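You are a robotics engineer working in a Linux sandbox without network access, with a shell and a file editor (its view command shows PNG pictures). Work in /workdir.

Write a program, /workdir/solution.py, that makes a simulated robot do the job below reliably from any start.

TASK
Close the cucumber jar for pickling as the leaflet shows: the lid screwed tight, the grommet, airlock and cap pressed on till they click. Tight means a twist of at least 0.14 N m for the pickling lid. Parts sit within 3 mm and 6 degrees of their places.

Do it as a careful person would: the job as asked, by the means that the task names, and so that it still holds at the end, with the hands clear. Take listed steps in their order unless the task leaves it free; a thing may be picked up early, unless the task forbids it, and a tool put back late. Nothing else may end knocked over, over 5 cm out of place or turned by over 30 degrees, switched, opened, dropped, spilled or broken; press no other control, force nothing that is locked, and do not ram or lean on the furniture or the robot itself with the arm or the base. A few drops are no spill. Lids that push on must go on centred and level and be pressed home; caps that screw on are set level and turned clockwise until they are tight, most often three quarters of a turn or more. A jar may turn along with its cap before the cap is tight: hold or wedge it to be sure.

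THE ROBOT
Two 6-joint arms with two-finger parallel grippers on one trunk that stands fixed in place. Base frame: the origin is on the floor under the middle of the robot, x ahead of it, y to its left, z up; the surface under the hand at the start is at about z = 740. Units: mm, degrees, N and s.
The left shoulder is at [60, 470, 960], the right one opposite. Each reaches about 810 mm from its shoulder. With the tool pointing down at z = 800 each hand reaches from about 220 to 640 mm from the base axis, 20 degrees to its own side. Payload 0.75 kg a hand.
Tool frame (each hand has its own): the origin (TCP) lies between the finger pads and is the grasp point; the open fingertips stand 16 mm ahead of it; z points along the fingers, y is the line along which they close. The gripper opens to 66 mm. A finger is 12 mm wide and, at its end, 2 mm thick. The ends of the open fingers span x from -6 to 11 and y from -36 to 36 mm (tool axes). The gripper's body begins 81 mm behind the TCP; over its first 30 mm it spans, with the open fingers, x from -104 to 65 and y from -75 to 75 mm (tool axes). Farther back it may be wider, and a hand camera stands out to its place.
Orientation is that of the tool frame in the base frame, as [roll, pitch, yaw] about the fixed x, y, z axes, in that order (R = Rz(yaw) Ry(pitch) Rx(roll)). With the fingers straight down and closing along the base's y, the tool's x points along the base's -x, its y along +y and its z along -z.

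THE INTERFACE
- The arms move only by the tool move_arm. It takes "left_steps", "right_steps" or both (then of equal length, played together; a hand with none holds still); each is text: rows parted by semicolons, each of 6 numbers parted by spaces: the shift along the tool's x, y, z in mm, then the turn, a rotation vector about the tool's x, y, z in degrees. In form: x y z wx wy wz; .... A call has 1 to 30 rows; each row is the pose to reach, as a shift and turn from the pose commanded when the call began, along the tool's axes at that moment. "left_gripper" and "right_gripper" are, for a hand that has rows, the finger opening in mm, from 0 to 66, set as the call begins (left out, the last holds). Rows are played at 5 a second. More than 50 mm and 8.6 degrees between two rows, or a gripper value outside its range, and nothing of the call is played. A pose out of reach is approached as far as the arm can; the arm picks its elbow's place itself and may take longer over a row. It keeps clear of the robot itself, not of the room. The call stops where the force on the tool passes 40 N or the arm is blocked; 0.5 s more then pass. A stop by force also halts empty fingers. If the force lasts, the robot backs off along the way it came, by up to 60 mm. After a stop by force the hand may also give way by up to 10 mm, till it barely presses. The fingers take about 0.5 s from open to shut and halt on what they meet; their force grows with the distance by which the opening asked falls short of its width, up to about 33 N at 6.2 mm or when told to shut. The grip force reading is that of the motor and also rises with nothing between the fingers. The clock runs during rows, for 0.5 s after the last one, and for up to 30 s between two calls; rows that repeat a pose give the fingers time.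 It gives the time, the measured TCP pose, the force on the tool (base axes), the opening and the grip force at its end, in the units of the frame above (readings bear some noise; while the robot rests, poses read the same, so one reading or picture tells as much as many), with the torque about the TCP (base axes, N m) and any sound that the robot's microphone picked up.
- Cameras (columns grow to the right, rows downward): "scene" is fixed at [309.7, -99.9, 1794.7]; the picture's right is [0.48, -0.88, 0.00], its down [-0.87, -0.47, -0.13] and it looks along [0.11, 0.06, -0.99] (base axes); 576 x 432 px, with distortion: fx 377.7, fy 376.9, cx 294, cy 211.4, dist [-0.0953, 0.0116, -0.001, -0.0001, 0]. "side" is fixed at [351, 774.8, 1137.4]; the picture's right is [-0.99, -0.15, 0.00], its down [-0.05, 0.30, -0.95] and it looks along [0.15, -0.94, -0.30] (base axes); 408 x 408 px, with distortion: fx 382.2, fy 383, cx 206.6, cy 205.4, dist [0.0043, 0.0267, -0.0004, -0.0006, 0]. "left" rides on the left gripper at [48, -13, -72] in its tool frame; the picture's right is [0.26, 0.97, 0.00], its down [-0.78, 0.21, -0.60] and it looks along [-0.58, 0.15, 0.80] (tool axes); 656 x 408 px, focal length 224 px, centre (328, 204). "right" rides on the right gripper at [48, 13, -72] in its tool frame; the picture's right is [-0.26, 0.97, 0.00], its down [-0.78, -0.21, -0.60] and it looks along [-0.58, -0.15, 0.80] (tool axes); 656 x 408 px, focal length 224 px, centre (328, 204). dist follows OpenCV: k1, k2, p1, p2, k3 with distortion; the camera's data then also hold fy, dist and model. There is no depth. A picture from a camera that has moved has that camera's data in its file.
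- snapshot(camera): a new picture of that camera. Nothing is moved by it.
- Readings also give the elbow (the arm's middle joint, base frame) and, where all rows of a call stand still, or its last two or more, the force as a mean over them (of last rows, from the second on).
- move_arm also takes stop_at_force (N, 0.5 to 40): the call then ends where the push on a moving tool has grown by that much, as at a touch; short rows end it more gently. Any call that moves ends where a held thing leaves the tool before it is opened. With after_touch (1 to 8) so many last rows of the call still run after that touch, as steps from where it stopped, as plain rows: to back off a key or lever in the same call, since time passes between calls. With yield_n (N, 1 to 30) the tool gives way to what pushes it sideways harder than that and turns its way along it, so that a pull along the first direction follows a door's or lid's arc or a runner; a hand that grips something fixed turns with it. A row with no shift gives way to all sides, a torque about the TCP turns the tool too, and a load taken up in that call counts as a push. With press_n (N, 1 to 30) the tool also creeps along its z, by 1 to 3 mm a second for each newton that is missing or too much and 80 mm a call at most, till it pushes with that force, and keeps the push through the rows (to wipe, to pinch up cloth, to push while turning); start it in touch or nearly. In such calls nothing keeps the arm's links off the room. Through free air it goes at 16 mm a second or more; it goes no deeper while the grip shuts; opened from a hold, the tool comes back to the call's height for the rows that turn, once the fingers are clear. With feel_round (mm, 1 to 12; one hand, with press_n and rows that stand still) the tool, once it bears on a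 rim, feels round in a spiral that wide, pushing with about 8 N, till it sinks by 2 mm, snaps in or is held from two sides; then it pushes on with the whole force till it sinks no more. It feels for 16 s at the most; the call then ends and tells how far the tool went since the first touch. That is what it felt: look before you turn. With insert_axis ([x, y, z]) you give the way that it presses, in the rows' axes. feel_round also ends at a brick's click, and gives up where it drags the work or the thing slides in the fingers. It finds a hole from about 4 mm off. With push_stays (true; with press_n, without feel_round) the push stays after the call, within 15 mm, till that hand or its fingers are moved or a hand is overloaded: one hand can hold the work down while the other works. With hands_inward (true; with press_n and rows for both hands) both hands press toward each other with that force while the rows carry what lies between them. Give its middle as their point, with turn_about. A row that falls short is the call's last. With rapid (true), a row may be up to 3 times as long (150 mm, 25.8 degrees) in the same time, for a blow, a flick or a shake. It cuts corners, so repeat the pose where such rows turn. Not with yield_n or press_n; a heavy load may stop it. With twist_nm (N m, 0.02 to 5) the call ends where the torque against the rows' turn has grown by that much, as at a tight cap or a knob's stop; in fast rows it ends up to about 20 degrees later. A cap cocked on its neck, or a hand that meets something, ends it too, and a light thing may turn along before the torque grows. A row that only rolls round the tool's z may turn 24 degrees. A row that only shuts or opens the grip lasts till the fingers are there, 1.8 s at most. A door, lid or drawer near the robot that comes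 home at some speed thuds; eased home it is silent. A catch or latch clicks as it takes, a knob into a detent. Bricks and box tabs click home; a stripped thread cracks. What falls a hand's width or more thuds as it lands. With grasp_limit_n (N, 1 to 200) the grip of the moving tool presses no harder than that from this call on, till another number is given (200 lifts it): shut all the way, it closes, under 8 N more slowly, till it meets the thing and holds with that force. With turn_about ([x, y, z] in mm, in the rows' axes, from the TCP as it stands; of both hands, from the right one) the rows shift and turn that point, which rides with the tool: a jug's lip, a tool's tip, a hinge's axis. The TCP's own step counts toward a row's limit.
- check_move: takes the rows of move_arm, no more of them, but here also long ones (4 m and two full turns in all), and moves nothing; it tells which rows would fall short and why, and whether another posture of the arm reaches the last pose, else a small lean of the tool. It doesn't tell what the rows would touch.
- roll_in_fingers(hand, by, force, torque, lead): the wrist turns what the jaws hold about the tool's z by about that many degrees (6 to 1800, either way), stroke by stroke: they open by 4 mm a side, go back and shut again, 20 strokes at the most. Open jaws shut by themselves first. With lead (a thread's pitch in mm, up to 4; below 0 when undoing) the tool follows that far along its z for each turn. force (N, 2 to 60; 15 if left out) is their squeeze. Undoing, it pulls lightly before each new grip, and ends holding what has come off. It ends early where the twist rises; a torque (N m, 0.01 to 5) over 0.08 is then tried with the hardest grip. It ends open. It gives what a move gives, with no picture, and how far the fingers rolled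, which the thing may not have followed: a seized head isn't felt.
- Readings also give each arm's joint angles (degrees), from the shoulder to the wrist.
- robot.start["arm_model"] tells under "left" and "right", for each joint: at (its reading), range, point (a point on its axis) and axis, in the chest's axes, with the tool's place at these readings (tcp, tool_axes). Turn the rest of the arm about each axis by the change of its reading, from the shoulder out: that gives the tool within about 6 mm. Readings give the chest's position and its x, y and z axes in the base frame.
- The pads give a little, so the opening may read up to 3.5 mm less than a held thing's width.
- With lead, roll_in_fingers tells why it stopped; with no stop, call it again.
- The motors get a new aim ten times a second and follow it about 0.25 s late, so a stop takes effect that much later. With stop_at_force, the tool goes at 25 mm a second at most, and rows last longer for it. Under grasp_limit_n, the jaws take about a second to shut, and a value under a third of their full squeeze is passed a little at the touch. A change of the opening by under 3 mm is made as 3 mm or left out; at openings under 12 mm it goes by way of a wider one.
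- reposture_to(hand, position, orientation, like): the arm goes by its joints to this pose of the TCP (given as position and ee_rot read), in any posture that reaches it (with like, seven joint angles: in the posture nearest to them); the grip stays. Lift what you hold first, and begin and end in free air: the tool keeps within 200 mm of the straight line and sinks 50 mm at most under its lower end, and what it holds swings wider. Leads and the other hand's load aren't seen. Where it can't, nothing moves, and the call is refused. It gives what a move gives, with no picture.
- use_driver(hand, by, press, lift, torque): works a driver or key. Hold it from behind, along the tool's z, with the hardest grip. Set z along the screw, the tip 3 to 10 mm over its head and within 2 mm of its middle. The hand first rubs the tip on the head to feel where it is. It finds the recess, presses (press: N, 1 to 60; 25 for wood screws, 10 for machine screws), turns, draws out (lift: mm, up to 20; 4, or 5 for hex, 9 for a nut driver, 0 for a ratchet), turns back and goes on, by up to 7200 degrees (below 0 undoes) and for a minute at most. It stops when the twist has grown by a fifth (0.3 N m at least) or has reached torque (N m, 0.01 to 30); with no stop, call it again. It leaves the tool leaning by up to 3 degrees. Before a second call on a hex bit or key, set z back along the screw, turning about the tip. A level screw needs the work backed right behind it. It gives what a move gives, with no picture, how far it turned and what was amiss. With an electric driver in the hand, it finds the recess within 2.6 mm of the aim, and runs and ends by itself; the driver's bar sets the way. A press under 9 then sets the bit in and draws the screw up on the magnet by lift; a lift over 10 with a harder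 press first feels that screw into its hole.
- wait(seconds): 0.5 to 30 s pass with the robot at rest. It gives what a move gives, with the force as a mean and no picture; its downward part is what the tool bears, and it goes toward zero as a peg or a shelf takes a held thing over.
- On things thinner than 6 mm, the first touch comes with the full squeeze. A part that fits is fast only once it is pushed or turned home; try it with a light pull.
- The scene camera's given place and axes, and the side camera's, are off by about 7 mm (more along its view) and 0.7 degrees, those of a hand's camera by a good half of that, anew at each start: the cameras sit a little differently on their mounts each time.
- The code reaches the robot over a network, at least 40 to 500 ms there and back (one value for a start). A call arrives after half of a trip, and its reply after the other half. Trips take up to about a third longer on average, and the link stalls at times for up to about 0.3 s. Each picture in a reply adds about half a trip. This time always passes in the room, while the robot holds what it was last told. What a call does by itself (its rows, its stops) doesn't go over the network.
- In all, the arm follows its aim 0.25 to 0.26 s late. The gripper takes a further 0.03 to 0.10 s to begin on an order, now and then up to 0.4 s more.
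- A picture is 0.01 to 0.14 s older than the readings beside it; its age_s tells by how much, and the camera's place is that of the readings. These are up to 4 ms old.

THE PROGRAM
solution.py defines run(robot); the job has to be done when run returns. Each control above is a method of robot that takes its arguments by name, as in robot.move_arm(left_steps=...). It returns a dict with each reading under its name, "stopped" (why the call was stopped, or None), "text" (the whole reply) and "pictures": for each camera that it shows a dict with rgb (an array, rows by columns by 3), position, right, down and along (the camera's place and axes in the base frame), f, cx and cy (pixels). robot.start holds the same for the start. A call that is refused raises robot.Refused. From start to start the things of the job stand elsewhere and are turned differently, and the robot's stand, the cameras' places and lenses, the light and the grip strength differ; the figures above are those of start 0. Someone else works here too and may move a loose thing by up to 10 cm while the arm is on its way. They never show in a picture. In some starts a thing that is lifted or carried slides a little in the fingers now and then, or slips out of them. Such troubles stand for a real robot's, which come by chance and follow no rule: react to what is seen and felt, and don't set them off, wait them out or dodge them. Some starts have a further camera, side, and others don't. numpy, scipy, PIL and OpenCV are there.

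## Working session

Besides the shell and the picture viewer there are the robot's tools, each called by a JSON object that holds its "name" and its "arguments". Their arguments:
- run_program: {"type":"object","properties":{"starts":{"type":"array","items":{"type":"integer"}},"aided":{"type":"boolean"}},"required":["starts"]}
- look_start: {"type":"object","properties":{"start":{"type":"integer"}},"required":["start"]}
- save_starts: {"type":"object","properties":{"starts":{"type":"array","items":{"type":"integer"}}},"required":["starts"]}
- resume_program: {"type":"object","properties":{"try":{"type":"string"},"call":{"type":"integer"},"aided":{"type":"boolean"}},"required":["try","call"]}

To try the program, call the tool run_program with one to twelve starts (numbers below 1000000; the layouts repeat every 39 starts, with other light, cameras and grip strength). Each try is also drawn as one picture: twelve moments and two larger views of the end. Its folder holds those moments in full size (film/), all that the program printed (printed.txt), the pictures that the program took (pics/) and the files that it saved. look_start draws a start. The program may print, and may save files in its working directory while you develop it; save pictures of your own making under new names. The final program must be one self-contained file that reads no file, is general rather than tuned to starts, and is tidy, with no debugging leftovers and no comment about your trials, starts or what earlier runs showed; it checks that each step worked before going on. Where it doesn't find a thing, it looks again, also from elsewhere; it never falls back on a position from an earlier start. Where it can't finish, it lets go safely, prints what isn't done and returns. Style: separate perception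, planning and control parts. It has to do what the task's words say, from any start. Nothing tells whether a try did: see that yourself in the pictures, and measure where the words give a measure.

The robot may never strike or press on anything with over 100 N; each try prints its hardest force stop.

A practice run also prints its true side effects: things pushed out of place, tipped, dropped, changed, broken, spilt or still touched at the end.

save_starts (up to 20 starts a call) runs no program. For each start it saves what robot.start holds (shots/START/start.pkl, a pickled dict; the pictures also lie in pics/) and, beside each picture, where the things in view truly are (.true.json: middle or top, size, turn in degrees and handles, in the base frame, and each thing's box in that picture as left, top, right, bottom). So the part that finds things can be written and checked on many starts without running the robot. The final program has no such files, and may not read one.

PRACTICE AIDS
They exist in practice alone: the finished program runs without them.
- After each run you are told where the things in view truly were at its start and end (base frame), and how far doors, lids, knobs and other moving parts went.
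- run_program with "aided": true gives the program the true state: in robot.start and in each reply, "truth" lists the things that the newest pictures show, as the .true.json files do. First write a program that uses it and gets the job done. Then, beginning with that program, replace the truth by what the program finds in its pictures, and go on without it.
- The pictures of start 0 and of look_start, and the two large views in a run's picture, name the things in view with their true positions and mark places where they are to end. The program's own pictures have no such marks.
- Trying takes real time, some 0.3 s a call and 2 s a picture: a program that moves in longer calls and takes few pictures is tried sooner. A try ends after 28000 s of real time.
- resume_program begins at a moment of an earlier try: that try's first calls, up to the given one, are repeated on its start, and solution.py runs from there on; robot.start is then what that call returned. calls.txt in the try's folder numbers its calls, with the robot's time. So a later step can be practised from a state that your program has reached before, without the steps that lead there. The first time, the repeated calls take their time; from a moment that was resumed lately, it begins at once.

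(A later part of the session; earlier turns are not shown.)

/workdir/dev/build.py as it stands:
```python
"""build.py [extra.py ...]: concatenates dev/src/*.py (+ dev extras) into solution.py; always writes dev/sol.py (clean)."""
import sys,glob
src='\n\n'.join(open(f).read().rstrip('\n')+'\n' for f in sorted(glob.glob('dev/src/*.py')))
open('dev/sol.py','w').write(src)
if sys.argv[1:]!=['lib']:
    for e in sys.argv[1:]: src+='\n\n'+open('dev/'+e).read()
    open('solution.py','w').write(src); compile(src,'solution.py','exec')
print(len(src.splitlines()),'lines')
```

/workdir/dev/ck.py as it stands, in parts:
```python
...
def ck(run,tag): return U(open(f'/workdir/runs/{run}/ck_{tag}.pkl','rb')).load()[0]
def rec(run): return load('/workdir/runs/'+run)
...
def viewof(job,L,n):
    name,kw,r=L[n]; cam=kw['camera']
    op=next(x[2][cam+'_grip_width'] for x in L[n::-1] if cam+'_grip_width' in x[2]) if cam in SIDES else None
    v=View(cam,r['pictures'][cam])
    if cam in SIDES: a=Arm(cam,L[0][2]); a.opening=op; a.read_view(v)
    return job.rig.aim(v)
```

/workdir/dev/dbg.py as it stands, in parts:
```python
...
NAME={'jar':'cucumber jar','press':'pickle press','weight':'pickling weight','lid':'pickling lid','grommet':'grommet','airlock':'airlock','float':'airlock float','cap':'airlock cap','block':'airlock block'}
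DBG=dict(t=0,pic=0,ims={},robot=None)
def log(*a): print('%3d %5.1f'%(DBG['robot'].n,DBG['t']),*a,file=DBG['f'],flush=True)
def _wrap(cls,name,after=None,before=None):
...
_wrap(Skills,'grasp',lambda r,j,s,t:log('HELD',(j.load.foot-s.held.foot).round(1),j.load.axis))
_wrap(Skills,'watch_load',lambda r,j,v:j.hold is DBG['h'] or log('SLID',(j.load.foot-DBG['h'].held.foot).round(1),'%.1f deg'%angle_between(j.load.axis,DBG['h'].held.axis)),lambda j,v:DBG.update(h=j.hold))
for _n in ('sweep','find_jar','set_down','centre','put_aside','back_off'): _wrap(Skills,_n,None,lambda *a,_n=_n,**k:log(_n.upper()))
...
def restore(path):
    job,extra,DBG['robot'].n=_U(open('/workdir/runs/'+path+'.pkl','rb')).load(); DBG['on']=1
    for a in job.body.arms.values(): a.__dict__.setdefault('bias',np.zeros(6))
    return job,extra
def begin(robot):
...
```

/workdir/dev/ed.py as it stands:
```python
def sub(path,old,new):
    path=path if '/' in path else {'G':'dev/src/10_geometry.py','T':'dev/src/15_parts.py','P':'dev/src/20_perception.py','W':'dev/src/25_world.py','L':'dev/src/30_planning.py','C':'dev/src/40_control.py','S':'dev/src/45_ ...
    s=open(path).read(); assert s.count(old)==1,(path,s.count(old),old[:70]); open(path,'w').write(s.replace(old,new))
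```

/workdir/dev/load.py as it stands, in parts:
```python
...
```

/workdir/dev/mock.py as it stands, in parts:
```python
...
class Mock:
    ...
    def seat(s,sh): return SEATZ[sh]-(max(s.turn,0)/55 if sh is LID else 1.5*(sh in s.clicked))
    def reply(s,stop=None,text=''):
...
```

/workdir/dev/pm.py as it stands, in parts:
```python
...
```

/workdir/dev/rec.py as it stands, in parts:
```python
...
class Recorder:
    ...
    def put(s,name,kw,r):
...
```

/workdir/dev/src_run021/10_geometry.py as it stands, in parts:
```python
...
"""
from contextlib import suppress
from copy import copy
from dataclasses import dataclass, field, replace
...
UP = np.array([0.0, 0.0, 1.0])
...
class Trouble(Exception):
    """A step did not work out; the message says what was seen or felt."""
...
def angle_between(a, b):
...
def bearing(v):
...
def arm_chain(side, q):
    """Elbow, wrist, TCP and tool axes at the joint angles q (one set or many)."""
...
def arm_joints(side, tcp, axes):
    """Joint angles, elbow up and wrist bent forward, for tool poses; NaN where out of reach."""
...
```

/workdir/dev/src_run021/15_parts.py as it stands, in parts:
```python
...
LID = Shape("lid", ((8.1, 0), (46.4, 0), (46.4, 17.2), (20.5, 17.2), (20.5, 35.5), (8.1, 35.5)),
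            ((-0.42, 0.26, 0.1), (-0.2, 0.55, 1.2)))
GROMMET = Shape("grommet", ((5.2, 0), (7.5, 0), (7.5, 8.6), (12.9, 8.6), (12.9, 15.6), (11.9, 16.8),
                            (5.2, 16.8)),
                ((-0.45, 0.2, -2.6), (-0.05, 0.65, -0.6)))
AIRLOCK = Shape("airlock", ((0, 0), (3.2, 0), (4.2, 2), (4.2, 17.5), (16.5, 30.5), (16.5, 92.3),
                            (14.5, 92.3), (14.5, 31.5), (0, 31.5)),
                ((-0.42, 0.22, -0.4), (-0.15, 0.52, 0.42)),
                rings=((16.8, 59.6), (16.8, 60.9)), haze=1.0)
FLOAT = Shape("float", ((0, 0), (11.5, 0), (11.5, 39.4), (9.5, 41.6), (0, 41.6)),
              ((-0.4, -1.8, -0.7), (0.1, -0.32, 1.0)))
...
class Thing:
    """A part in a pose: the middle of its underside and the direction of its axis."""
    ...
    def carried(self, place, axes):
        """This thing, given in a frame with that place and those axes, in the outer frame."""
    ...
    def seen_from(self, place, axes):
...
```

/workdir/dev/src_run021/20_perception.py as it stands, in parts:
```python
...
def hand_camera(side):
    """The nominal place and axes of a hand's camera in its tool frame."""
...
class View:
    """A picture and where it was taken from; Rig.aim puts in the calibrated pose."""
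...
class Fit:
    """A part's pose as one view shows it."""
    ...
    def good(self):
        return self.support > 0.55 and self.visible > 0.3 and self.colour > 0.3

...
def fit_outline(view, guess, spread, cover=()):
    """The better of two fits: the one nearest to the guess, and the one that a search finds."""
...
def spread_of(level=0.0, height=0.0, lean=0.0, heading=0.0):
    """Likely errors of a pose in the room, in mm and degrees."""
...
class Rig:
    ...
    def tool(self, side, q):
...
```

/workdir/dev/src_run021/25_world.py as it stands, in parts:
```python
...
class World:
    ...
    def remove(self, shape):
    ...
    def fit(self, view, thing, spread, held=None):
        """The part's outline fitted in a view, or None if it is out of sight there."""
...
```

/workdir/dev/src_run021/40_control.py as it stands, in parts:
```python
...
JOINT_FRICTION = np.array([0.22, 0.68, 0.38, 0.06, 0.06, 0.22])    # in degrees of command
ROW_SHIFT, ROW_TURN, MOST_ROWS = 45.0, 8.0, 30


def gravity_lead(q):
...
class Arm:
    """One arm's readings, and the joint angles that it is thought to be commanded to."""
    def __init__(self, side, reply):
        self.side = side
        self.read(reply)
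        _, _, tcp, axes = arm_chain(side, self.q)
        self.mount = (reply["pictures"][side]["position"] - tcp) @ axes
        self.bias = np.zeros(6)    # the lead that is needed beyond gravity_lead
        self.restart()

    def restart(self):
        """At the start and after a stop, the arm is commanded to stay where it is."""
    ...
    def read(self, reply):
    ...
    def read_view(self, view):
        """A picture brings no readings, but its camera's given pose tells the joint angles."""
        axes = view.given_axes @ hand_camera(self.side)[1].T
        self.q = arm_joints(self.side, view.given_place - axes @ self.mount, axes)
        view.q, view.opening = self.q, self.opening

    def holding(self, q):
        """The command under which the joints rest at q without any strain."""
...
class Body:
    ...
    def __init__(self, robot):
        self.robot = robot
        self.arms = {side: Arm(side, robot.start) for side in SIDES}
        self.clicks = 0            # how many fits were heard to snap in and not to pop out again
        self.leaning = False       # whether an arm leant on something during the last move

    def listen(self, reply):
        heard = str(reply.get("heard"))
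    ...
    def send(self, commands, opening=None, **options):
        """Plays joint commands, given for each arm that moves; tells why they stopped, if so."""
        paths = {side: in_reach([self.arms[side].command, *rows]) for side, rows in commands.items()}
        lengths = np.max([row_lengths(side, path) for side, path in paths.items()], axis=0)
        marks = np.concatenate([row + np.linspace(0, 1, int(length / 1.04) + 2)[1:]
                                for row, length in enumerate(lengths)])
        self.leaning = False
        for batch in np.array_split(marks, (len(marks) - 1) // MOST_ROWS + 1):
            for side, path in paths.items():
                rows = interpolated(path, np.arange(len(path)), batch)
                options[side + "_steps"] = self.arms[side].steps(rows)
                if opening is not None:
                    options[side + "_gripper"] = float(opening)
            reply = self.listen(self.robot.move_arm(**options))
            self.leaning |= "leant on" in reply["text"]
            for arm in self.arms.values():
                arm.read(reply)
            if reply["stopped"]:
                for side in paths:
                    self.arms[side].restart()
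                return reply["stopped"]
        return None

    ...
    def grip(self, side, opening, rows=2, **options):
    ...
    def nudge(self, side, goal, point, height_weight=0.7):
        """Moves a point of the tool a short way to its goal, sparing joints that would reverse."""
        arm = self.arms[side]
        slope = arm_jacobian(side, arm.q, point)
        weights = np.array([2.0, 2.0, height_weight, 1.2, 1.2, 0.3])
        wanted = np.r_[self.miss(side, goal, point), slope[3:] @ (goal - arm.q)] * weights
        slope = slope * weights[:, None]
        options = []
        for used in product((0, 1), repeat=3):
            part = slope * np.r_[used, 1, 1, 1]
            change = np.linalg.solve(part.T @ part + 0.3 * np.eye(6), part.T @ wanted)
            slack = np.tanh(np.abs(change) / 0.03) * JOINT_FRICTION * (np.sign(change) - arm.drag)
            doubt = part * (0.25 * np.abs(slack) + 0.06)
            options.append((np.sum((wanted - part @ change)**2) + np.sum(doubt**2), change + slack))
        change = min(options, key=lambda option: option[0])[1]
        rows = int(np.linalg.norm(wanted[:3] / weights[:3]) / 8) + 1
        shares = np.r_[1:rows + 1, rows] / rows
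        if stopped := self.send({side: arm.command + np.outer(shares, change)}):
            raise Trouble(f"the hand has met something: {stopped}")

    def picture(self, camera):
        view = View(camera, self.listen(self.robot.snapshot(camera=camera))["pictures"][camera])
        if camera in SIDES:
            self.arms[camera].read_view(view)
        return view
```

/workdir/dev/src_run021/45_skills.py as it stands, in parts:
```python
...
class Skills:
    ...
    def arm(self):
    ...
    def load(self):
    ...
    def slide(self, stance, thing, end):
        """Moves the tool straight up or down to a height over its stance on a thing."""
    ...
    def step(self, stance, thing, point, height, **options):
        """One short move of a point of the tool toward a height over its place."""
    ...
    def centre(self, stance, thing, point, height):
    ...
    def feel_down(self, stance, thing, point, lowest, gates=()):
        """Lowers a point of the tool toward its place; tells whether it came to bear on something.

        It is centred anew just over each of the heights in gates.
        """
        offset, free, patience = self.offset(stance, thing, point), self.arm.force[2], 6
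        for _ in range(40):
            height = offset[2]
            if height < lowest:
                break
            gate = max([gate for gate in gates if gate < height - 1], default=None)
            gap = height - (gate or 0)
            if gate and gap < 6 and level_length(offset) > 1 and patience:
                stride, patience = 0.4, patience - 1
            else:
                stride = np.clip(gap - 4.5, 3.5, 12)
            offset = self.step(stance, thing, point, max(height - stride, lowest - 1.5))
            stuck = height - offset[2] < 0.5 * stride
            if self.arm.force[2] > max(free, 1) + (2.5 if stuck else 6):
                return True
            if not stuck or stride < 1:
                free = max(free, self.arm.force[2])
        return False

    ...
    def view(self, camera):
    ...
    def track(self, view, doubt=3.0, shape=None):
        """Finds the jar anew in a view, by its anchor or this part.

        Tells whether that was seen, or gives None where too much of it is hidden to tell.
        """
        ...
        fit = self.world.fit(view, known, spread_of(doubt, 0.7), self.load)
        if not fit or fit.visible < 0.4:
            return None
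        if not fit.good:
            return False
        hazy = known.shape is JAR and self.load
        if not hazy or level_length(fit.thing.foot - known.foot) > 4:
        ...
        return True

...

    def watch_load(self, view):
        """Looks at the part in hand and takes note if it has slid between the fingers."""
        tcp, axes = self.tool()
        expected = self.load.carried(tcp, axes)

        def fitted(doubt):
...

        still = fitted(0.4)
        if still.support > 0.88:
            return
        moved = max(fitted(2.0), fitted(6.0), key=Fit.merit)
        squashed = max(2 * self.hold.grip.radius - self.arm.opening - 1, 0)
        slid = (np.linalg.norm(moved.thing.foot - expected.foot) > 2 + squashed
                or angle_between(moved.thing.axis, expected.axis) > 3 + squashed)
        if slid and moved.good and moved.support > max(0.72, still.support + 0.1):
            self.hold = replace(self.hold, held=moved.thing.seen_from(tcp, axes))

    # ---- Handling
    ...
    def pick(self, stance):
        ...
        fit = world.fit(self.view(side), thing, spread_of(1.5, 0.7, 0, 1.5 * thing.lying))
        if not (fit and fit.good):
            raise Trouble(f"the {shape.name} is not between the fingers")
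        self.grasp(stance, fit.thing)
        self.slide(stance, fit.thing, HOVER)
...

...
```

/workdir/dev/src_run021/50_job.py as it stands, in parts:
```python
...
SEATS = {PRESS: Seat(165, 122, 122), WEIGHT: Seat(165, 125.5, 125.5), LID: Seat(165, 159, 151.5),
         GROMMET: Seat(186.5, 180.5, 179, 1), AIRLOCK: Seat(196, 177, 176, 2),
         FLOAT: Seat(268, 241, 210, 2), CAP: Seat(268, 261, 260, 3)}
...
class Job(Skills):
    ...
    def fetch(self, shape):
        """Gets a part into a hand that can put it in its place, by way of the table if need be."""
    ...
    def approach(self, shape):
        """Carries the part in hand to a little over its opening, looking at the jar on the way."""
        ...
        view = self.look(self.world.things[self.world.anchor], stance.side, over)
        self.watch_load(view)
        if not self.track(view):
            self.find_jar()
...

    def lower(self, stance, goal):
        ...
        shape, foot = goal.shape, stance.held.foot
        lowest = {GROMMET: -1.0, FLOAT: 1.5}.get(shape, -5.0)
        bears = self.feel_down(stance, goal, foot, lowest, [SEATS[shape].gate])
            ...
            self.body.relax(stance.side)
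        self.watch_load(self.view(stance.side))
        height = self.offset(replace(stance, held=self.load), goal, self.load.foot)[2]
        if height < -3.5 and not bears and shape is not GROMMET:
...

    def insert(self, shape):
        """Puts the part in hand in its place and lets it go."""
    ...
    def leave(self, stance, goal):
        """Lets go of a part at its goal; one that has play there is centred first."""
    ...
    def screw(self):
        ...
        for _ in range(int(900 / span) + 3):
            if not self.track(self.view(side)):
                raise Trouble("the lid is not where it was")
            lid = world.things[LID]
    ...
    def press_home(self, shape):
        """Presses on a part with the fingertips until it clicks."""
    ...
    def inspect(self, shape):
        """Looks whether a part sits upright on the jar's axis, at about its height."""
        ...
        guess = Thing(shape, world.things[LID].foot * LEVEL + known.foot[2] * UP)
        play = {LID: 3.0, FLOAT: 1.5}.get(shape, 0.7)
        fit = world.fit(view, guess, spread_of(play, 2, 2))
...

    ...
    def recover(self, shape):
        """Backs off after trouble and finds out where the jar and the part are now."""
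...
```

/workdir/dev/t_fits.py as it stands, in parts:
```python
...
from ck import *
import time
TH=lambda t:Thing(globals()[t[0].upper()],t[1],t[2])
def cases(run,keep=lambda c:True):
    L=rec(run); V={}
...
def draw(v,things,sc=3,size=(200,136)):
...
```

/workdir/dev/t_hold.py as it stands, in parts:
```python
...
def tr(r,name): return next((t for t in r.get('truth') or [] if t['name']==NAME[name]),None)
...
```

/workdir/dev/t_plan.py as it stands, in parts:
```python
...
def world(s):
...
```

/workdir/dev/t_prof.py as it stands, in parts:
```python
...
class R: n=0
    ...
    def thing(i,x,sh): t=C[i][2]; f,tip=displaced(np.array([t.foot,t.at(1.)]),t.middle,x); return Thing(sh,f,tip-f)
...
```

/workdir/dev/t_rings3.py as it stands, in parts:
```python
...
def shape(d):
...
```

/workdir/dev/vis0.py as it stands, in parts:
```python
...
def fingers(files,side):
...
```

```bash
cd /workdir && cat > /tmp/e.py <<'E'
import sys; sys.path.insert(0,'dev')
from ed import sub
sub('G','"""\nfrom contextlib','"""\nimport time\nfrom contextlib')
# mount averaged over all pictures
sub('C','''        _, _, tcp, axes = arm_chain(side, self.q)
        self.mount = (reply["pictures"][side]["position"] - tcp) @ axes
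        self.bias''','''        self.mounts = []           # where each picture put the camera in the tool frame
        self.bias''')
sub('C','''        axes = view.given_axes @ hand_camera(self.side)[1].T
        self.q = arm_joints(self.side, view.given_place - axes @ self.mount, axes)
''','''        axes = view.given_axes @ hand_camera(self.side)[1].T
        self.mounts.append((view.given_place - arm_chain(self.side, self.q)[2]) @ axes)
        tcp = view.given_place - axes @ np.median(self.mounts, axis=0)
        self.q = arm_joints(self.side, tcp, axes)
''')
sub('C','''    def picture(self, camera):
''','''    def picture(self, camera):
        time.sleep(SETTLING_TIME)
''')
sub('C','''ROW_SHIFT, ROW_TURN, MOST_ROWS = 45.0, 8.0, 30
''','''ROW_SHIFT, ROW_TURN, MOST_ROWS = 45.0, 8.0, 30
SETTLING_TIME = 0.3            # pictures lag, and an arm still sways when its move ends
''')
sub('C','''        self.leaning = False       # whether an arm leant on something during the last move
''','''        self.leaning = False       # whether an arm leant on something during the last move
        self.slipping = False      # whether that move ended as a held thing left its place
''')
sub('C','''            self.leaning |= "leant on" in reply["text"]
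''','''            self.leaning |= "leant on" in reply["text"]
            self.slipping = "left the tool" in str(reply["stopped"])
''')
sub('C','''        if stopped := self.send({side: arm.command + np.outer(shares, change)}):
            raise''','''        stopped = self.send({side: arm.command + np.outer(shares, change)})
        if stopped and not self.slipping:
            raise''')
sub('S','''            if self.arm.force[2] > max(free, 1) + (2.5 if stuck else 6):''','''            if self.body.slipping or self.arm.force[2] > max(free, 1) + (2.5 if stuck else 6):''')
sub('P','''        return self.support > 0.55 and self.visible > 0.3 and self.colour > 0.3''','''        return self.support > 0.55 and self.support * self.visible > 0.2 and self.colour > 0.3''')
sub('S','''        if not fit or fit.visible < 0.4:
            return None
        if not fit.good:
            return False
''','''        if not (fit and fit.good):
            return False if fit and fit.visible > 0.4 else None
''')
sub('S','''    def watch_load(self, view):
        """Looks at the part in hand and takes note if it has slid between the fingers."""
        tcp, axes = self.tool()
        expected = self.load.carried(tcp, axes)
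''','''    def watch_load(self, view, closely=False):
        """Looks at the part in hand and takes note if it has slid between the fingers.

        Only a close watch heeds small shifts, and a part that the grip has put out of shape.
        """
        tcp, axes = self.tool()
        expected = self.load.carried(tcp, axes)
        squashed = max(2 * self.hold.grip.radius - self.arm.opening - 1, 0)
        if expected.shape is GROMMET and not closely:
            return
''')
sub('S','''        still = fitted(0.4)
        if still.support > 0.88:
            return
        moved = max(fitted(2.0), fitted(6.0), key=Fit.merit)
        squashed = max(2 * self.hold.grip.radius - self.arm.opening - 1, 0)
        slid = (np.linalg.norm(moved.thing.foot - expected.foot) > 2 + squashed
                or angle_between(moved.thing.axis, expected.axis) > 3 + squashed)
        if slid and moved.good and moved.support > max(0.72, still.support + 0.1):
            self.hold = replace(self.hold, held=moved.thing.seen_from(tcp, axes))
''','''        still = fitted(0.4)
        moved = still if still.support > 0.88 else max(fitted(2.0), fitted(6.0), key=Fit.merit)
        slid = (np.linalg.norm(moved.thing.foot - expected.foot) > 2 + squashed
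                or angle_between(moved.thing.axis, expected.axis) > 3 + squashed)
        if slid and moved.good and moved.support > max(0.72, still.support + 0.1):
            self.hold = replace(self.hold, held=moved.thing.seen_from(tcp, axes))
        elif closely and still.support > 0.7:
            self.hold = replace(self.hold, held=still.thing.seen_from(tcp, axes))
''')
sub('J','''            self.watch_load(view)
            seen = [self.track(view, 1.5, each) for each in (LID, AIRLOCK)''','''            self.watch_load(view, closely=shape in (GROMMET, AIRLOCK))
            seen = [self.track(view, 1.5, each) for each in (AIRLOCK, LID)''')
sub('J','''{GROMMET: -1.0, FLOAT: 1.5}''','''{GROMMET: 2.0, FLOAT: 1.5}''')
sub('J','''        self.watch_load(self.view(stance.side))
        height = self''','''        self.watch_load(self.view(stance.side), closely=shape is GROMMET)
        height = self''')
sub('J','''FLOAT: 1.5}.get(shape, 0.7)''','''FLOAT: 2.0}.get(shape, 0.7)''')
sub('J','''            if not self.track(self.view(side)):
                raise Trouble("the lid is not where it was")''','''            if not any(self.track(self.view(side)) for _ in range(2)):
                raise Trouble("the lid is not where it was")''')
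sub('dev/dbg.py',"lambda r,j,v:j.hold is DBG['h']","lambda r,j,v,**k:j.hold is DBG['h']")
sub('dev/dbg.py',"lambda j,v:DBG.update(h=j.hold)","lambda j,v,**k:DBG.update(h=j.hold)")
sub('dev/dbg.py',"a.__dict__.setdefault('bias',np.zeros(6))","a.__dict__.setdefault('mounts',[a.__dict__.get('mount')]*9)")
sub('dev/ck.py',"a=Arm(cam,L[0][2]); a.opening=op; a.read_view(v)","a=Arm(cam,next(x[2] for x in L[n::-1] if cam+'_grip_width' in x[2])); a.read_view(v)")
E
python3 /tmp/e.py; cat > dev/exp.py <<'E'
def T(tag,*names):
    r=DBG['robot'].last
    log('TRUTH',tag,*['%s %s tilt %s |'%(n,t['centre'],t['tilt']) for n in names for t in r.get('truth') or [] if t['name']==NAME[n]])
def run(robot):
    begin(robot); job,_=restore('021_start9/ck_grommet'); job.body.slipping=False; seat=SEATS[GROMMET]
    for aim in ([1.5,0,0],[0,2.5,0],[-3.5,0,0],[0,-2,0],[3,3,0],[-2,2,0],[5.5,0,0]):
      for attempt in range(3):
        try:
            if attempt or GROMMET in job.world.stack: job.recover(GROMMET)
            if GROMMET in job.world.stack: job.world.stack.remove(GROMMET)
            job.fetch(GROMMET); stance=job.approach(GROMMET)
            job.slide(stance,job.goal(GROMMET),seat.gate+6); view=job.view(stance.side); job.watch_load(view,closely=True); job.track(view,1.5)
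            stance,goal=replace(stance,held=job.load),job.goal(GROMMET).moved(np.array(aim,float))
            job.centre(stance,goal,stance.held.foot,seat.gate+3); job.step(stance,goal,stance.held.foot,seat.gate+1)
            T('BEFORE %s'%aim,'grommet','lid'); job.leave(stance,goal); T('AFTER','grommet')
            try: job.inspect(GROMMET)
            except Trouble: pass
            break
        except Trouble: pass
    log('END')
E
python3 dev/build.py rec.py dbg.py exp.py
```

```text
2288 lines
```

{"name": "resume_program", "arguments": {"try": "021_start9", "call": 162, "aided": true}}

```text
start 9: the program ran to its end; ended at 482 s after 206 calls; force stops 0; side effects: none; picture: runs/022_start9/film.png
truly, at the start (base frame, mm): cucumber jar middle [337.0, -137.0, 822.0], turned -139.0 degrees; pickle press middle [362.0, 14.0, 759.0], turned -112.0 degrees; pickling weight middle [294.0, 165.0, 757.0], turned -97.0 degrees; airlock float middle [515.0, -36.0, 761.0], turned 72.0 degrees; pickling lid middle [443.0, 184.0, 758.0], turned -95.0 degrees; grommet middle [462.0, -65.0, 748.0], turned 57.0 degrees; airlock middle [486.0, -164.0, 757.0], turned 76.0 degrees; airlock cap middle [292.0, -326.0, 746.0], turned -105.0 degrees; airlock block middle [450.0, -250.0, 754.0], turned -90.0 degrees; pickling leaflet middle [715.0, -76.0, 873.0], turned -98.0 degrees
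truly, at the end (base frame, mm): cucumber jar middle [337.0, -138.0, 822.0], turned -139.0 degrees; pickle press middle [338.0, -137.0, 881.0], turned -117.0 degrees; pickling weight middle [338.0, -137.0, 883.0], turned -113.0 degrees; airlock float middle [515.0, -36.0, 761.0], turned 72.0 degrees; pickling lid middle [337.0, -138.0, 909.0], turned 100.0 degrees; grommet middle [339.0, -138.0, 934.0], turned 85.0 degrees; airlock middle [486.0, -164.0, 757.0], turned 76.0 degrees; airlock cap middle [292.0, -326.0, 746.0], turned -105.0 degrees; airlock block middle [450.0, -250.0, 754.0], turned -90.0 degrees; pickling leaflet middle [715.0, -76.0, 873.0], turned -98.0 degrees; pinwheel middle [300.0, 806.0, 755.0], turned 11.0 degrees
```

```bash
cd /workdir; grep -v ' mv \| off ' runs/022_start9/log.txt | cut -c1-170 | head -80; cat runs/022_start9/printed.txt | tail -5
```

```text
162   0.0 PICK grommet right tilt 6 head 50 cost 0.6 [464.  -62.3 748.4]
164 238.4     fit p164 grommet 0.88/1.00/1.00 d [ 0.7 -0.1  0.6] 0.0 deg foot [464.7 -62.4 740.6] 
164 238.4     fit p164 grommet 0.88/1.00/1.00 d [-0.   0.   0.1] 0.0 deg foot [464.6 -62.4 740.7] 
166 240.5     fit p166 grommet 0.87/1.00/1.00 d [-0.3  0.1 -0.2] 0.0 deg foot [464.3 -62.3 740.5] 
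169 246.9 HELD [3.6 0.  2. ] [-0.1  -0.   -0.99]
173 251.7     fit p173 lid 0.91/1.00/0.96 d [-0.8  0.2  0.2] 0.0 deg foot [ 340.  -134.9  891.8] 
176 255.6     fit p176 grommet 0.89/0.73/1.00 d [1.  1.7 1.2] 0.2 deg foot [ 341.1 -133.7  935.6] 
176 255.6 SLID [-2.1  0.3 -1. ] 0.2 deg
176 255.6     fit p176 lid 0.87/0.54/0.97 d [ 0.3 -0.3 -0.2] 0.0 deg foot [ 340.3 -135.2  891.6] 
176 255.6 CENTRE
179 259.5 TRUTH BEFORE [1.5, 0, 0] grommet [338.0, -139.0, 935.0] tilt 0 | lid [337.0, -138.0, 909.0] tilt 0 |
179 259.5 LEAVE
181 262.0 TRUTH AFTER grommet [337.0, -138.0, 929.0] tilt 0 |
181 262.0 INSPECT
183 263.1     fit p183 lid 0.82/0.72/1.00 d [-0.1  0.2  0.1] 0.0 deg foot [ 340.2 -135.   891.6] 
183 263.1     fit p183 grommet 0.93/1.00/1.00 d [0.  0.2 0.1] 0.6 deg foot [ 340.2 -134.8  920.6] 
183 263.1 BACK_OFF
185 266.5 FIND_JAR
187 268.3     fit p187 lid 0.97/0.85/1.00 d [ 0.2 -0.3  0.1] 0.0 deg foot [ 340.4 -135.3  891.8] 
187 268.3 LOCATE
189 270.4     fit p189 lid 0.78/0.71/0.86 d [-0.1  0.1  0. ] 0.0 deg foot [ 340.3 -135.2  891.8] 
189 270.4     fit p189 grommet 0.95/0.93/0.89 d [ 0.  -0.1  1.7] 1.5 deg foot [ 340.4 -135.4  920.7] 
189 270.4     fit p189 grommet 0.96/0.93/0.89 d [ 0.1 -0.2  1.6] 2.1 deg foot [ 340.6 -135.4  920.6] 
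189 270.4     fit p189 grommet 0.95/0.93/0.89 d [-0.  -0.1  0.2] 1.5 deg foot [ 340.4 -135.4  920.7] 
189 270.4     fit p189 grommet 0.96/0.93/0.89 d [ 0.2 -0.2  0.2] 2.3 deg foot [ 340.6 -135.4  920.7] 
189 270.4     fit p189 grommet 0.95/0.93/0.89 d [ 0.  -0.1 -5.1] 1.5 deg foot [ 340.5 -135.4  921.4] 
189 270.4     fit p189 grommet 0.95/0.93/0.89 d [ 0.1 -0.2 -4.9] 2.6 deg foot [ 340.6 -135.4  921.6] 
189 270.4 PICK grommet right tilt -6 head 35 cost 0.9 [ 340.3 -135.4  929. ]
191 273.2     fit p191 grommet 0.90/1.00/0.99 d [-0.1  0.2  0.2] 0.0 deg foot [ 340.5 -135.3  920.9] 
191 273.2     fit p191 grommet 0.90/1.00/0.99 d [-0. -0.  0.] 0.0 deg foot [ 340.4 -135.3  920.9] 
193 275.2     fit p193 grommet 0.88/1.00/0.97 d [ 0.2 -0.   0.1] 0.0 deg foot [ 340.7 -135.3  921. ] 
195 280.2 HELD [-1.4 -0.  -3.2] [ 0.13  0.   -0.99]
199 283.7     fit p199 lid 0.88/1.00/0.97 d [-0.2  0.1 -0.3] 0.0 deg foot [ 340.1 -135.1  891.5] 
202 286.9     fit p202 grommet 0.88/0.68/1.00 d [0.2 0.6 0.2] 0.2 deg foot [ 339.2 -133.3  932.9] 
202 286.9     fit p202 grommet 0.87/0.69/1.00 d [0.2 0.5 0.3] 0.6 deg foot [ 339.2 -133.4  933. ] 
202 286.9     fit p202 grommet 0.87/0.69/1.00 d [0.2 0.5 0.3] 0.6 deg foot [ 339.2 -133.4  933. ] 
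202 286.9 SLID [-0.5  0.2 -0.3] 0.2 deg
202 286.9     fit p202 lid 0.74/0.47/1.00 d [ 0.2 -0.1  0.2] 0.0 deg foot [ 340.3 -135.3  891.7] 
202 286.9 CENTRE
204 289.8 TRUTH BEFORE [0, 2.5, 0] grommet [337.0, -136.0, 936.0] tilt 2 | lid [337.0, -138.0, 909.0] tilt 0 |
204 289.8 LEAVE
206 292.3 TRUTH AFTER grommet [337.0, -138.0, 929.0] tilt 0 |
206 292.3 INSPECT
208 293.4     fit p208 lid 0.79/0.82/0.97 d [ 0.   0.3 -0.1] 0.0 deg foot [ 340.3 -135.   891.7] 
208 293.4     fit p208 grommet 0.93/1.00/1.00 d [ 0.6 -0.1  0.1] 0.7 deg foot [ 340.9 -135.1  920.6] 
208 293.4 BACK_OFF
210 296.7 FIND_JAR
212 298.0     fit p212 lid 0.98/0.85/1.00 d [ 0.3 -0.   0.2] 0.0 deg foot [ 340.6 -135.   891.8] 
212 298.0 LOCATE
214 300.2     fit p214 lid 0.81/0.71/0.85 d [-0.1 -0.   0. ] 0.0 deg foot [ 340.5 -135.1  891.8] 
214 300.2     fit p214 grommet 0.96/0.93/0.99 d [ 0.4 -0.3  1.7] 0.8 deg foot [ 341.  -135.3  920.7] 
214 300.2     fit p214 grommet 0.95/0.93/0.99 d [ 0.5 -0.3  1.6] 1.0 deg foot [ 341.  -135.3  920.6] 
214 300.2     fit p214 grommet 0.96/0.93/0.99 d [ 0.4 -0.3  0.2] 0.9 deg foot [ 341.  -135.3  920.7] 
214 300.2     fit p214 grommet 0.95/0.93/0.99 d [ 0.5 -0.3  0.2] 1.0 deg foot [ 341.  -135.3  920.7] 
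214 300.2     fit p214 grommet 0.95/0.92/0.99 d [ 0.6 -0.4 -4.7] 1.6 deg foot [ 341.1 -135.4  921.8] 
214 300.2     fit p214 grommet 0.95/0.92/0.99 d [ 0.7 -0.4 -4.5] 2.7 deg foot [ 341.3 -135.4  922. ] 
214 300.2 PICK grommet right tilt -6 head 45 cost 0.9 [ 340.9 -135.3  929.1]
216 302.7     fit p216 grommet 0.94/1.00/0.98 d [-0.2  0.  -0.1] 0.0 deg foot [ 340.8 -135.3  920.6] 
216 302.7     fit p216 grommet 0.95/1.00/0.98 d [ 0.  0. -0.] 0.0 deg foot [ 340.8 -135.3  920.6] 
218 304.7     fit p218 grommet 0.94/1.00/0.97 d [0.1 0.2 0.2] 0.0 deg foot [ 340.9 -135.1  920.8] 
224 314.1 HELD [-0.3 -0.  -0.1] [ 0.13  0.   -0.99]
228 317.6     fit p228 lid 0.90/0.99/0.96 d [-0.3  0.1 -0.2] 0.0 deg foot [ 340.2 -134.9  891.7] 
231 320.9     fit p231 grommet 0.91/0.72/0.99 d [-0.2 -0.   0.1] 0.4 deg foot [ 338.9 -133.7  932.9] 
231 320.9 SLID [ 0.2  0.2 -0.1] 0.4 deg
231 320.9     fit p231 lid 0.83/0.51/1.00 d [ 0.1 -0.1 -0.2] 0.0 deg foot [ 340.3 -135.   891.5] 
231 320.9 CENTRE
233 323.7 TRUTH BEFORE [-3.5, 0, 0] grommet [334.0, -139.0, 936.0] tilt 0 | lid [337.0, -138.0, 909.0] tilt 0 |
233 323.7 LEAVE
235 326.3 TRUTH AFTER grommet [338.0, -138.0, 932.0] tilt 21 |
235 326.3 INSPECT
237 327.4     fit p237 lid 0.87/0.83/0.90 d [-0.1  0.   0.4] 0.0 deg foot [ 340.2 -134.9  891.8] 
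237 327.4     fit p237 grommet 0.58/1.00/1.00 d [1.4 0.7 2.3] 1.2 deg foot [ 341.6 -134.2  922.8] 
237 327.4 BACK_OFF
239 330.8 FIND_JAR
241 332.1     fit p241 lid 0.93/0.85/1.00 d [0.  0.  0.2] 0.0 deg foot [ 340.3 -134.9  892. ] 
241 332.1 LOCATE
243 334.3     fit p243 lid 0.72/0.71/0.76 d [0.1 0.  0. ] 0.0 deg foot [ 340.3 -134.9  892.1] 
243 334.3     fit p243 grommet 0.78/1.00/0.99 d [2.  0.2 5.7] 1.9 deg foot [ 342.2 -134.7  924.7] 
243 334.3     fit p243 grommet 0.81/1.00/0.99 d [0.1 0.1 5.8] 6.9 deg foot [ 340.4 -134.8  924.8] 
243 334.3     fit p243 grommet 0.74/1.00/0.98 d [1.5 0.7 4.4] 0.7 deg foot [ 341.7 -134.2  924.9] 
```

```bash
cd /workdir && grep 'TRUTH\|TROUBLE\|HELD\|PICK\|SLID' runs/022_start9/log.txt | tail -n +17 | cut -c1-150; grep -A3 'INSPECT' runs/022_start9/log.txt | grep 'fit.*grommet' | cut -c1-120; python3 dev/tr.py 022_start9 0 0; sed -n '/^16[5-9] /p' runs/022_start9/log.txt | cut -c1-150; python3 dev/pm.py 022_start9:237:z 022_start9:243:z 022_start9:208:z 022_start9:214:z
```

```text
245 336.8 TROUBLE the grommet is not where it was
251 343.8 PICK grommet right tilt -6 head 50 cost 0.6 [ 342.2 -134.6  932.8]
255 348.6 TROUBLE the grommet is not between the fingers
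261 355.8 PICK grommet right tilt -6 head 45 cost 0.6 [ 341.4 -134.3  932.9]
269 368.0 HELD [1.6 0.  0.9] [ 0.11 -0.   -0.99]
276 374.6 SLID [0.7 0.2 1.3] 7.5 deg
280 379.7 TRUTH BEFORE [0, -2, 0] grommet [336.0, -141.0, 938.0] tilt 9 | lid [337.0, -138.0, 909.0] tilt 0 |
282 382.2 TRUTH AFTER grommet [338.0, -137.0, 932.0] tilt 22 |
290 390.2 PICK grommet right tilt -6 head 50 cost 0.6 [ 341.7 -133.   933.1]
294 394.6 TROUBLE the grommet is not between the fingers
300 401.7 PICK grommet right tilt -6 head 50 cost 0.6 [ 341.5 -132.9  933.3]
304 406.2 TROUBLE the grommet is not between the fingers
310 413.3 PICK grommet right tilt -6 head 50 cost 0.6 [ 341.7 -132.9  933. ]
314 418.3 TROUBLE the grommet is not between the fingers
314 418.3 PICK grommet right tilt -6 head 45 cost 0.6 [ 341.5 -133.2  931.7]
318 422.9 TROUBLE the grommet is not between the fingers
324 430.0 PICK grommet right tilt -6 head 50 cost 0.6 [ 341.7 -132.9  933. ]
328 434.7 TROUBLE the grommet is not between the fingers
334 441.7 PICK grommet right tilt 0 head 50 cost 0.6 [ 341.2 -133.1  933. ]
338 446.6 TROUBLE the grommet is not between the fingers
338 446.6 PICK grommet right tilt -6 head 50 cost 0.6 [ 341.  -133.5  931.4]
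342 450.7 TROUBLE the grommet is not between the fingers
348 457.6 PICK grommet right tilt -6 head 45 cost 0.6 [ 340.9 -133.1  933.3]
354 467.2 HELD [-1.   0.  -1.5] [ 0.12 -0.   -0.99]
361 474.0 SLID [ 2.8 -0.2  0.6] 14.0 deg
364 478.2 TRUTH BEFORE [5.5, 0, 0] grommet [343.0, -138.0, 937.0] tilt 8 | lid [337.0, -138.0, 909.0] tilt 0 |
366 480.7 TRUTH AFTER grommet [339.0, -138.0, 934.0] tilt 30 |
368 481.8 TROUBLE the grommet sits askew
183 263.1     fit p183 grommet 0.93/1.00/1.00 d [0.  0.2 0.1] 0.6 deg foot [ 340.2 -134.8  920.6] 
208 293.4     fit p208 grommet 0.93/1.00/1.00 d [ 0.6 -0.1  0.1] 0.7 deg foot [ 340.9 -135.1  920.6] 
237 327.4     fit p237 grommet 0.58/1.00/1.00 d [1.4 0.7 2.3] 1.2 deg foot [ 341.6 -134.2  922.8] 
284 383.3     fit p284 grommet 0.58/1.00/1.00 d [0.7 0.5 2.2] 2.6 deg foot [ 341.  -134.5  922.7] 
368 481.8     fit p368 grommet 0.75/1.00/0.96 d [-0.1  0.7  4.8] 1.4 deg foot [ 340.1 -133.9  925.3] 
165 240.5   mv r 3 p [461.5 -63.3 777.1] F [1.  1.1 0.7] tz -0.02 g 37.8 0.1  
166 240.5     fit p166 grommet 0.87/1.00/1.00 d [-0.3  0.1 -0.2] 0.0 deg foot [464.3 -62.3 740.5] 
167 242.3   mv r 3 p [461.4 -67.9 763.2] F [-4.  -4.2 -0.1] tz 0.04 g 37.8 0.0  
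167 242.3     off [-1.8 -2.6 -4.9]
168 243.4   mv r 2 p [464.3 -64.8 768.2] F [-3.6 -3.8  0.8] tz 0.07 g 37.8 0.0  
168 243.4     off [1.1 0.6 0. ]
169 246.9   mv r 9 p [465.1 -62.7 770.6] F [-4.4 -4.3  0.8] tz 0.05 g 22.8 2.2  
169 246.9 HELD [3.6 0.  2. ] [-0.1  -0.   -0.99]
```

View /tmp/m.png

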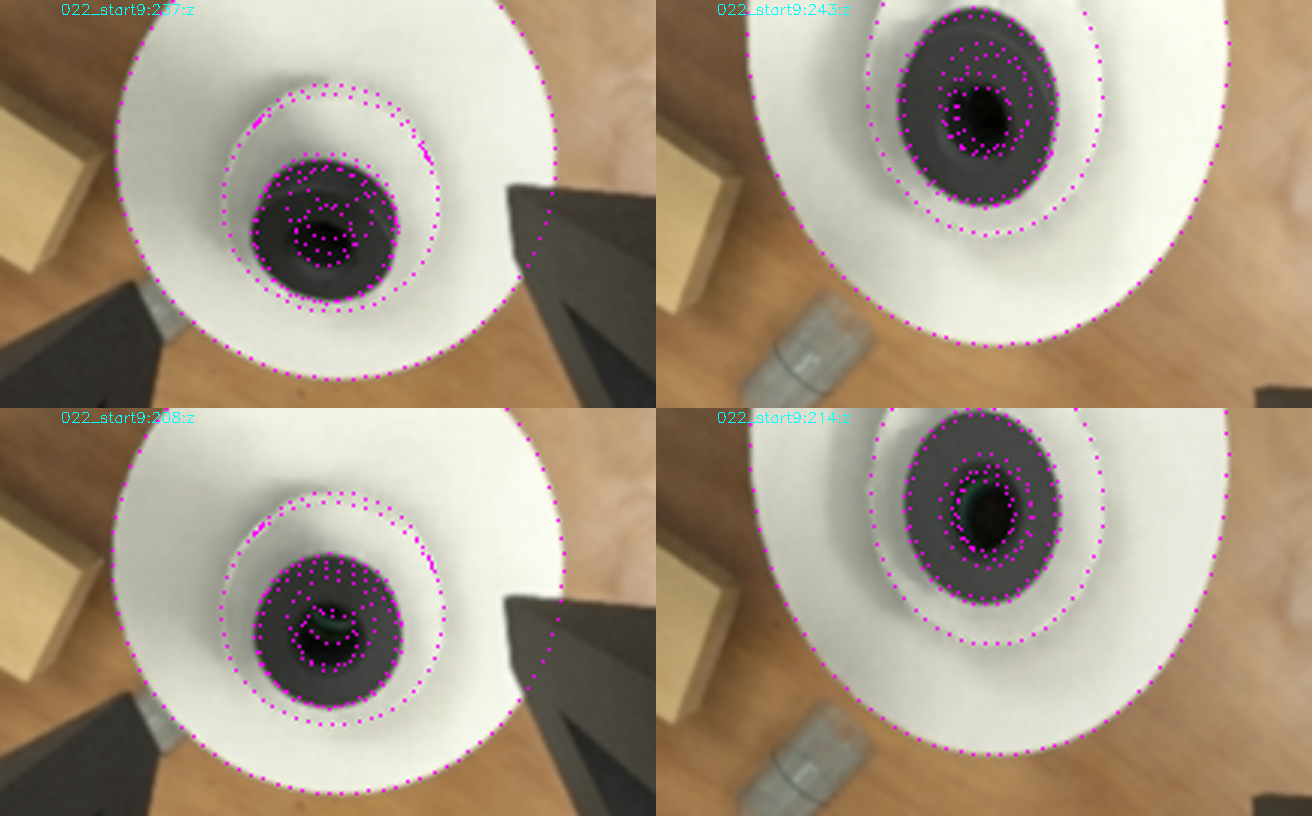

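```bash
cd /workdir; cat > /tmp/a.py <<'E'
import sys,time; sys.path.insert(0,'/workdir/dev')
from t_fits import *
from t_hold import tr
L0=rec('022_start9'); L=[None]*162+L0; job=ck('021_start9','airlock')
def view(n):
    r=L[n][2]; prev=next(x[2] for x in L[n::-1] if 'right_position' in x[2]); v=View('right',r['pictures']['right']); a=Arm('right',prev); a.read_view(v); return job.rig.aim(v)
ims=[]
for n in (183,189,208,237,243,245,255,284,288,294,304,368):
    if L[n][0]!='snapshot': print(n,'no'); continue
    v=view(n); t=tr(L[n][2],'grommet'); s='%d true tilt %s z %s:'%(n,t['tilt'],t['centre'][2])
    for z,sp in ((920.5,spread_of(.7,2,2)),(923,spread_of(2,2,14)),(923,spread_of(6,2,7))):
        g=Thing(GROMMET,np.array([340.3,-135.1,z])); f=fit_outline(v,g,sp); s+=' | %.2f lean %.0f az %.0f mid %s'%(f.support,angle_between(f.thing.axis,UP),bearing(f.thing.axis),(f.thing.middle-[340.3,-135.1,0]).round(1))
        if sp[3,3]==14: ims.append(draw(v,[f.thing],3,(130,100)))
    print(s)
ims+=[ims[0]*0]*(-len(ims)%4)
cv2.imwrite('/tmp/m.png',np.vstack([np.hstack(ims[i:i+4]) for i in range(0,len(ims),4)])[:,:,::-1])
E
python3 /tmp/a.py
```

```text
183 true tilt 0 z 929.0: | 0.93 lean 1 az -140 mid [ -0.1   0.5 929.1] | 0.93 lean 1 az -125 mid [ -0.1   0.5 929.2] | 0.93 lean 1 az -123 mid [ -0.1   0.5 929.2]
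189 true tilt 0 z 929.0: | 0.96 lean 2 az 172 mid [  0.2   0.1 928.9] | 0.96 lean 3 az 165 mid [  0.3   0.1 929. ] | 0.96 lean 3 az 166 mid [  0.3   0.1 929.1]
208 true tilt 0 z 929.0: | 0.93 lean 1 az -177 mid [  0.4   0.3 928.8] | 0.93 lean 1 az -159 mid [  0.4   0.3 928.9] | 0.92 lean 1 az -159 mid [  0.4   0.3 928.9]
237 true tilt 21 z 932.0: | 0.56 lean 1 az -106 mid [  1.4   0.6 931. ] | 0.89 lean 19 az 16 mid [  0.9   0.5 931.3] | 0.98 lean 15 az 11 mid [  1.2   0.7 930.6]
243 true tilt 21 z 932.0: | 0.77 lean 3 az 32 mid [  1.3   0.7 933.3] | 0.85 lean 13 az 27 mid [  0.9   0.4 932.4] | 0.78 lean 5 az 42 mid [  1.2   0.5 933.9]
245 true tilt 21 z 932.0: | 0.60 lean 1 az -81 mid [  1.6   1.2 931.9] | 0.92 lean 19 az 16 mid [  1.2   1.1 931.9] | 0.99 lean 15 az 15 mid [  1.6   1.3 930.9]
255 true tilt 21 z 932.0: | 0.56 lean 6 az 17 mid [  1.8   1.1 932. ] | 0.88 lean 19 az 18 mid [  1.    0.8 933.7] | 0.97 lean 15 az 17 mid [  1.5   1.  932.8]
284 true tilt 22 z 932.0: | 0.56 lean 2 az 104 mid [  0.4   0.9 932.4] | 0.96 lean 16 az 65 mid [  1.2   1.2 931.3] | 0.99 lean 15 az 66 mid [  1.3   1.3 931.1]
288 true tilt 22 z 932.0: | 0.89 lean 3 az -109 mid [  0.9   1.9 932.9] | 0.93 lean 4 az -116 mid [  1.    2.  933.3] | 0.95 lean 5 az -118 mid [  1.    2.  933.3]
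294 true tilt 22 z 932.0: | 0.51 lean 5 az 72 mid [  1.6   1.6 930.1] | 0.84 lean 19 az 62 mid [  0.8   0.7 932. ] | 0.94 lean 15 az 66 mid [  1.2   0.9 931.2]
304 true tilt 22 z 932.0: | 0.49 lean 4 az 76 mid [  1.6   1.6 930.6] | 0.85 lean 19 az 62 mid [  0.8   0.8 932.4] | 0.94 lean 16 az 65 mid [  1.1   0.9 931.9]
368 true tilt 30 z 934.0: | 0.74 lean 1 az -104 mid [ -0.    0.8 933.6] | 0.74 lean 2 az -51 mid [ -0.2   0.8 933.8] | 0.71 lean 3 az -132 mid [  0.    0.9 933.7]
```

View /tmp/m.png

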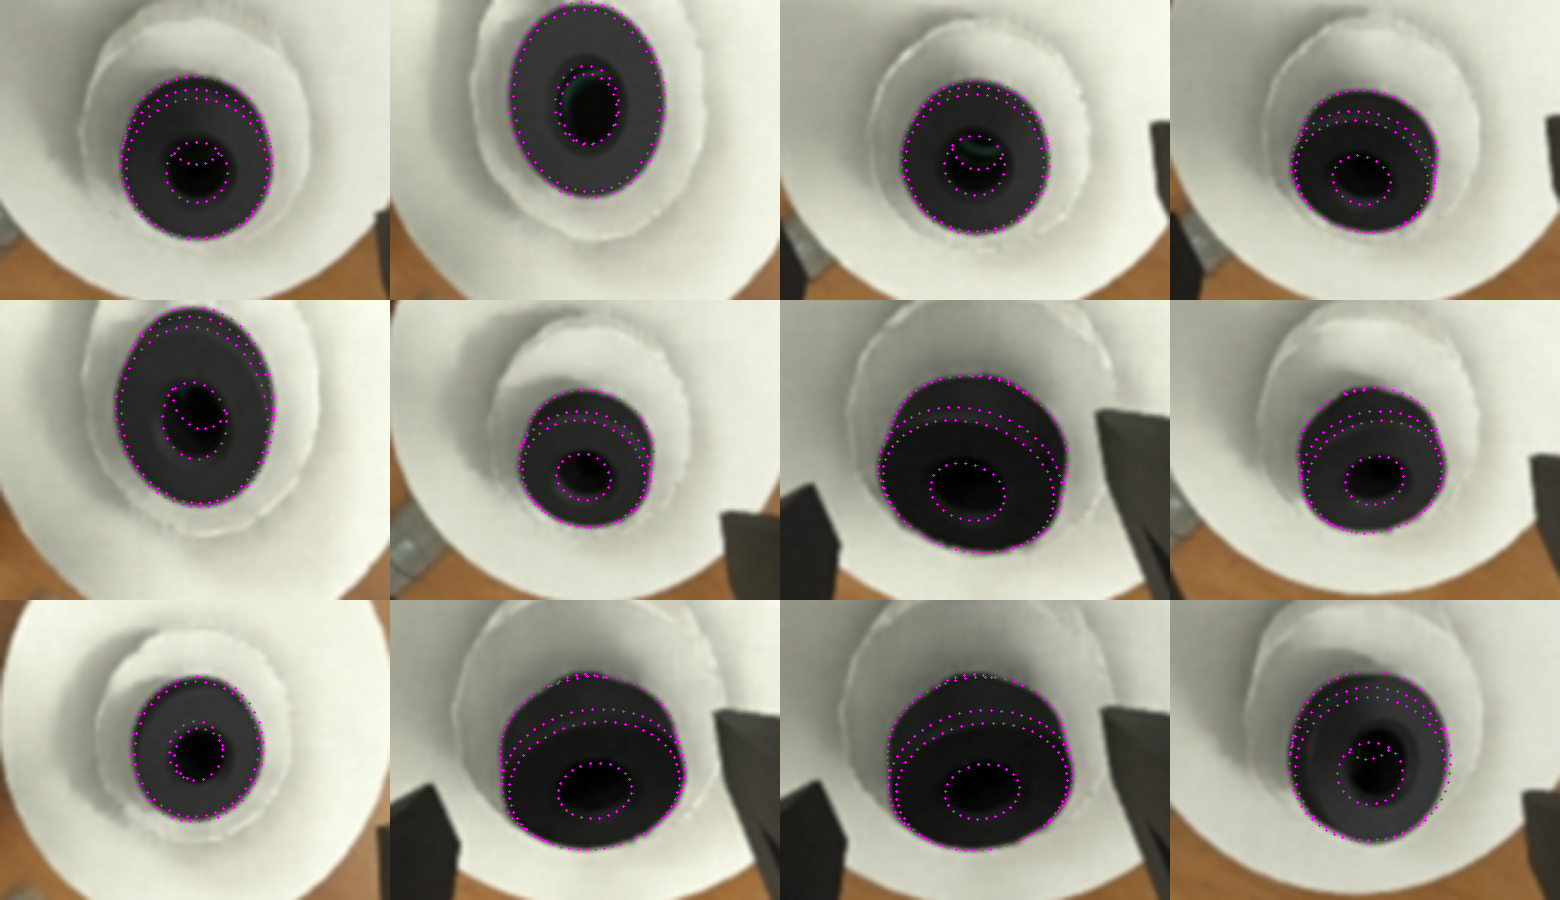

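```bash
cd /workdir && head -3 runs/022_start9/calls.txt; tail -3 runs/022_start9/calls.txt; cat > dev/exp.py <<'E'
def T(tag,*names):
    r=DBG['robot'].last
    log('TRUTH',tag,*['%s %s tilt %s |'%(n,t['centre'],t['tilt']) for n in names for t in r.get('truth') or [] if t['name']==NAME[n]])
_wrap(Body,'send',lambda *a,**k:T('','grommet'))
def run(robot):
    r=begin(robot); job,_=restore('021_start9/ck_airlock'); r.n=0; job.body.slipping=False; job.body.clicks=0; job.working='right'
    for a in job.body.arms.values(): a.read(robot.start); a.restart()
    try:
        job.world.put(job.goal(GROMMET)); job.press_home(GROMMET); job.inspect(GROMMET)
    except Trouble: pass
    log('END')
E
sed -i 's/        self.slide(stance, thing, 8)\n        if not self.feel_down/XX/' dev/src/50_job.py; python3 - <<'E'
import sys; sys.path.insert(0,'/workdir/dev')
from ed import sub
sub('J','''        self.slide(stance, thing, 8)
''','''        self.slide(stance, thing, 11)
''')
E
python3 dev/build.py rec.py dbg.py exp.py
```

```text
1 1.7 s move_arm
2 1.9 s snapshot
3 2.2 s snapshot
366 480.7 s move_arm
367 481.8 s move_arm
368 482.3 s snapshot
2279 lines
```

{"name": "resume_program", "arguments": {"try": "022_start9", "call": 237, "aided": true}}

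```text
start 9: the program ran to its end; ended at 344 s after 13 calls; force stops 0; side effects: none; picture: runs/023_start9/film.png
truly, at the start (base frame, mm): cucumber jar middle [337.0, -137.0, 822.0], turned -139.0 degrees; pickle press middle [362.0, 14.0, 759.0], turned -112.0 degrees; pickling weight middle [294.0, 165.0, 757.0], turned -97.0 degrees; airlock float middle [515.0, -36.0, 761.0], turned 72.0 degrees; pickling lid middle [443.0, 184.0, 758.0], turned -95.0 degrees; grommet middle [462.0, -65.0, 748.0], turned 57.0 degrees; airlock middle [486.0, -164.0, 757.0], turned 76.0 degrees; airlock cap middle [292.0, -326.0, 746.0], turned -105.0 degrees; airlock block middle [450.0, -250.0, 754.0], turned -90.0 degrees; pickling leaflet middle [715.0, -76.0, 873.0], turned -98.0 degrees
truly, at the end (base frame, mm): cucumber jar middle [337.0, -138.0, 822.0], turned -139.0 degrees; pickling weight middle [338.0, -137.0, 883.0], turned -113.0 degrees; airlock float middle [515.0, -36.0, 761.0], turned 72.0 degrees; pickling lid middle [337.0, -138.0, 909.0], turned 100.0 degrees; grommet middle [337.0, -138.0, 928.0], turned 72.0 degrees; airlock middle [486.0, -164.0, 757.0], turned 76.0 degrees; airlock cap middle [292.0, -326.0, 746.0], turned -105.0 degrees; airlock block middle [450.0, -250.0, 754.0], turned -90.0 degrees; pickling leaflet middle [715.0, -76.0, 873.0], turned -98.0 degrees; pinwheel middle [300.0, 806.0, 755.0], turned 11.0 degrees
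```

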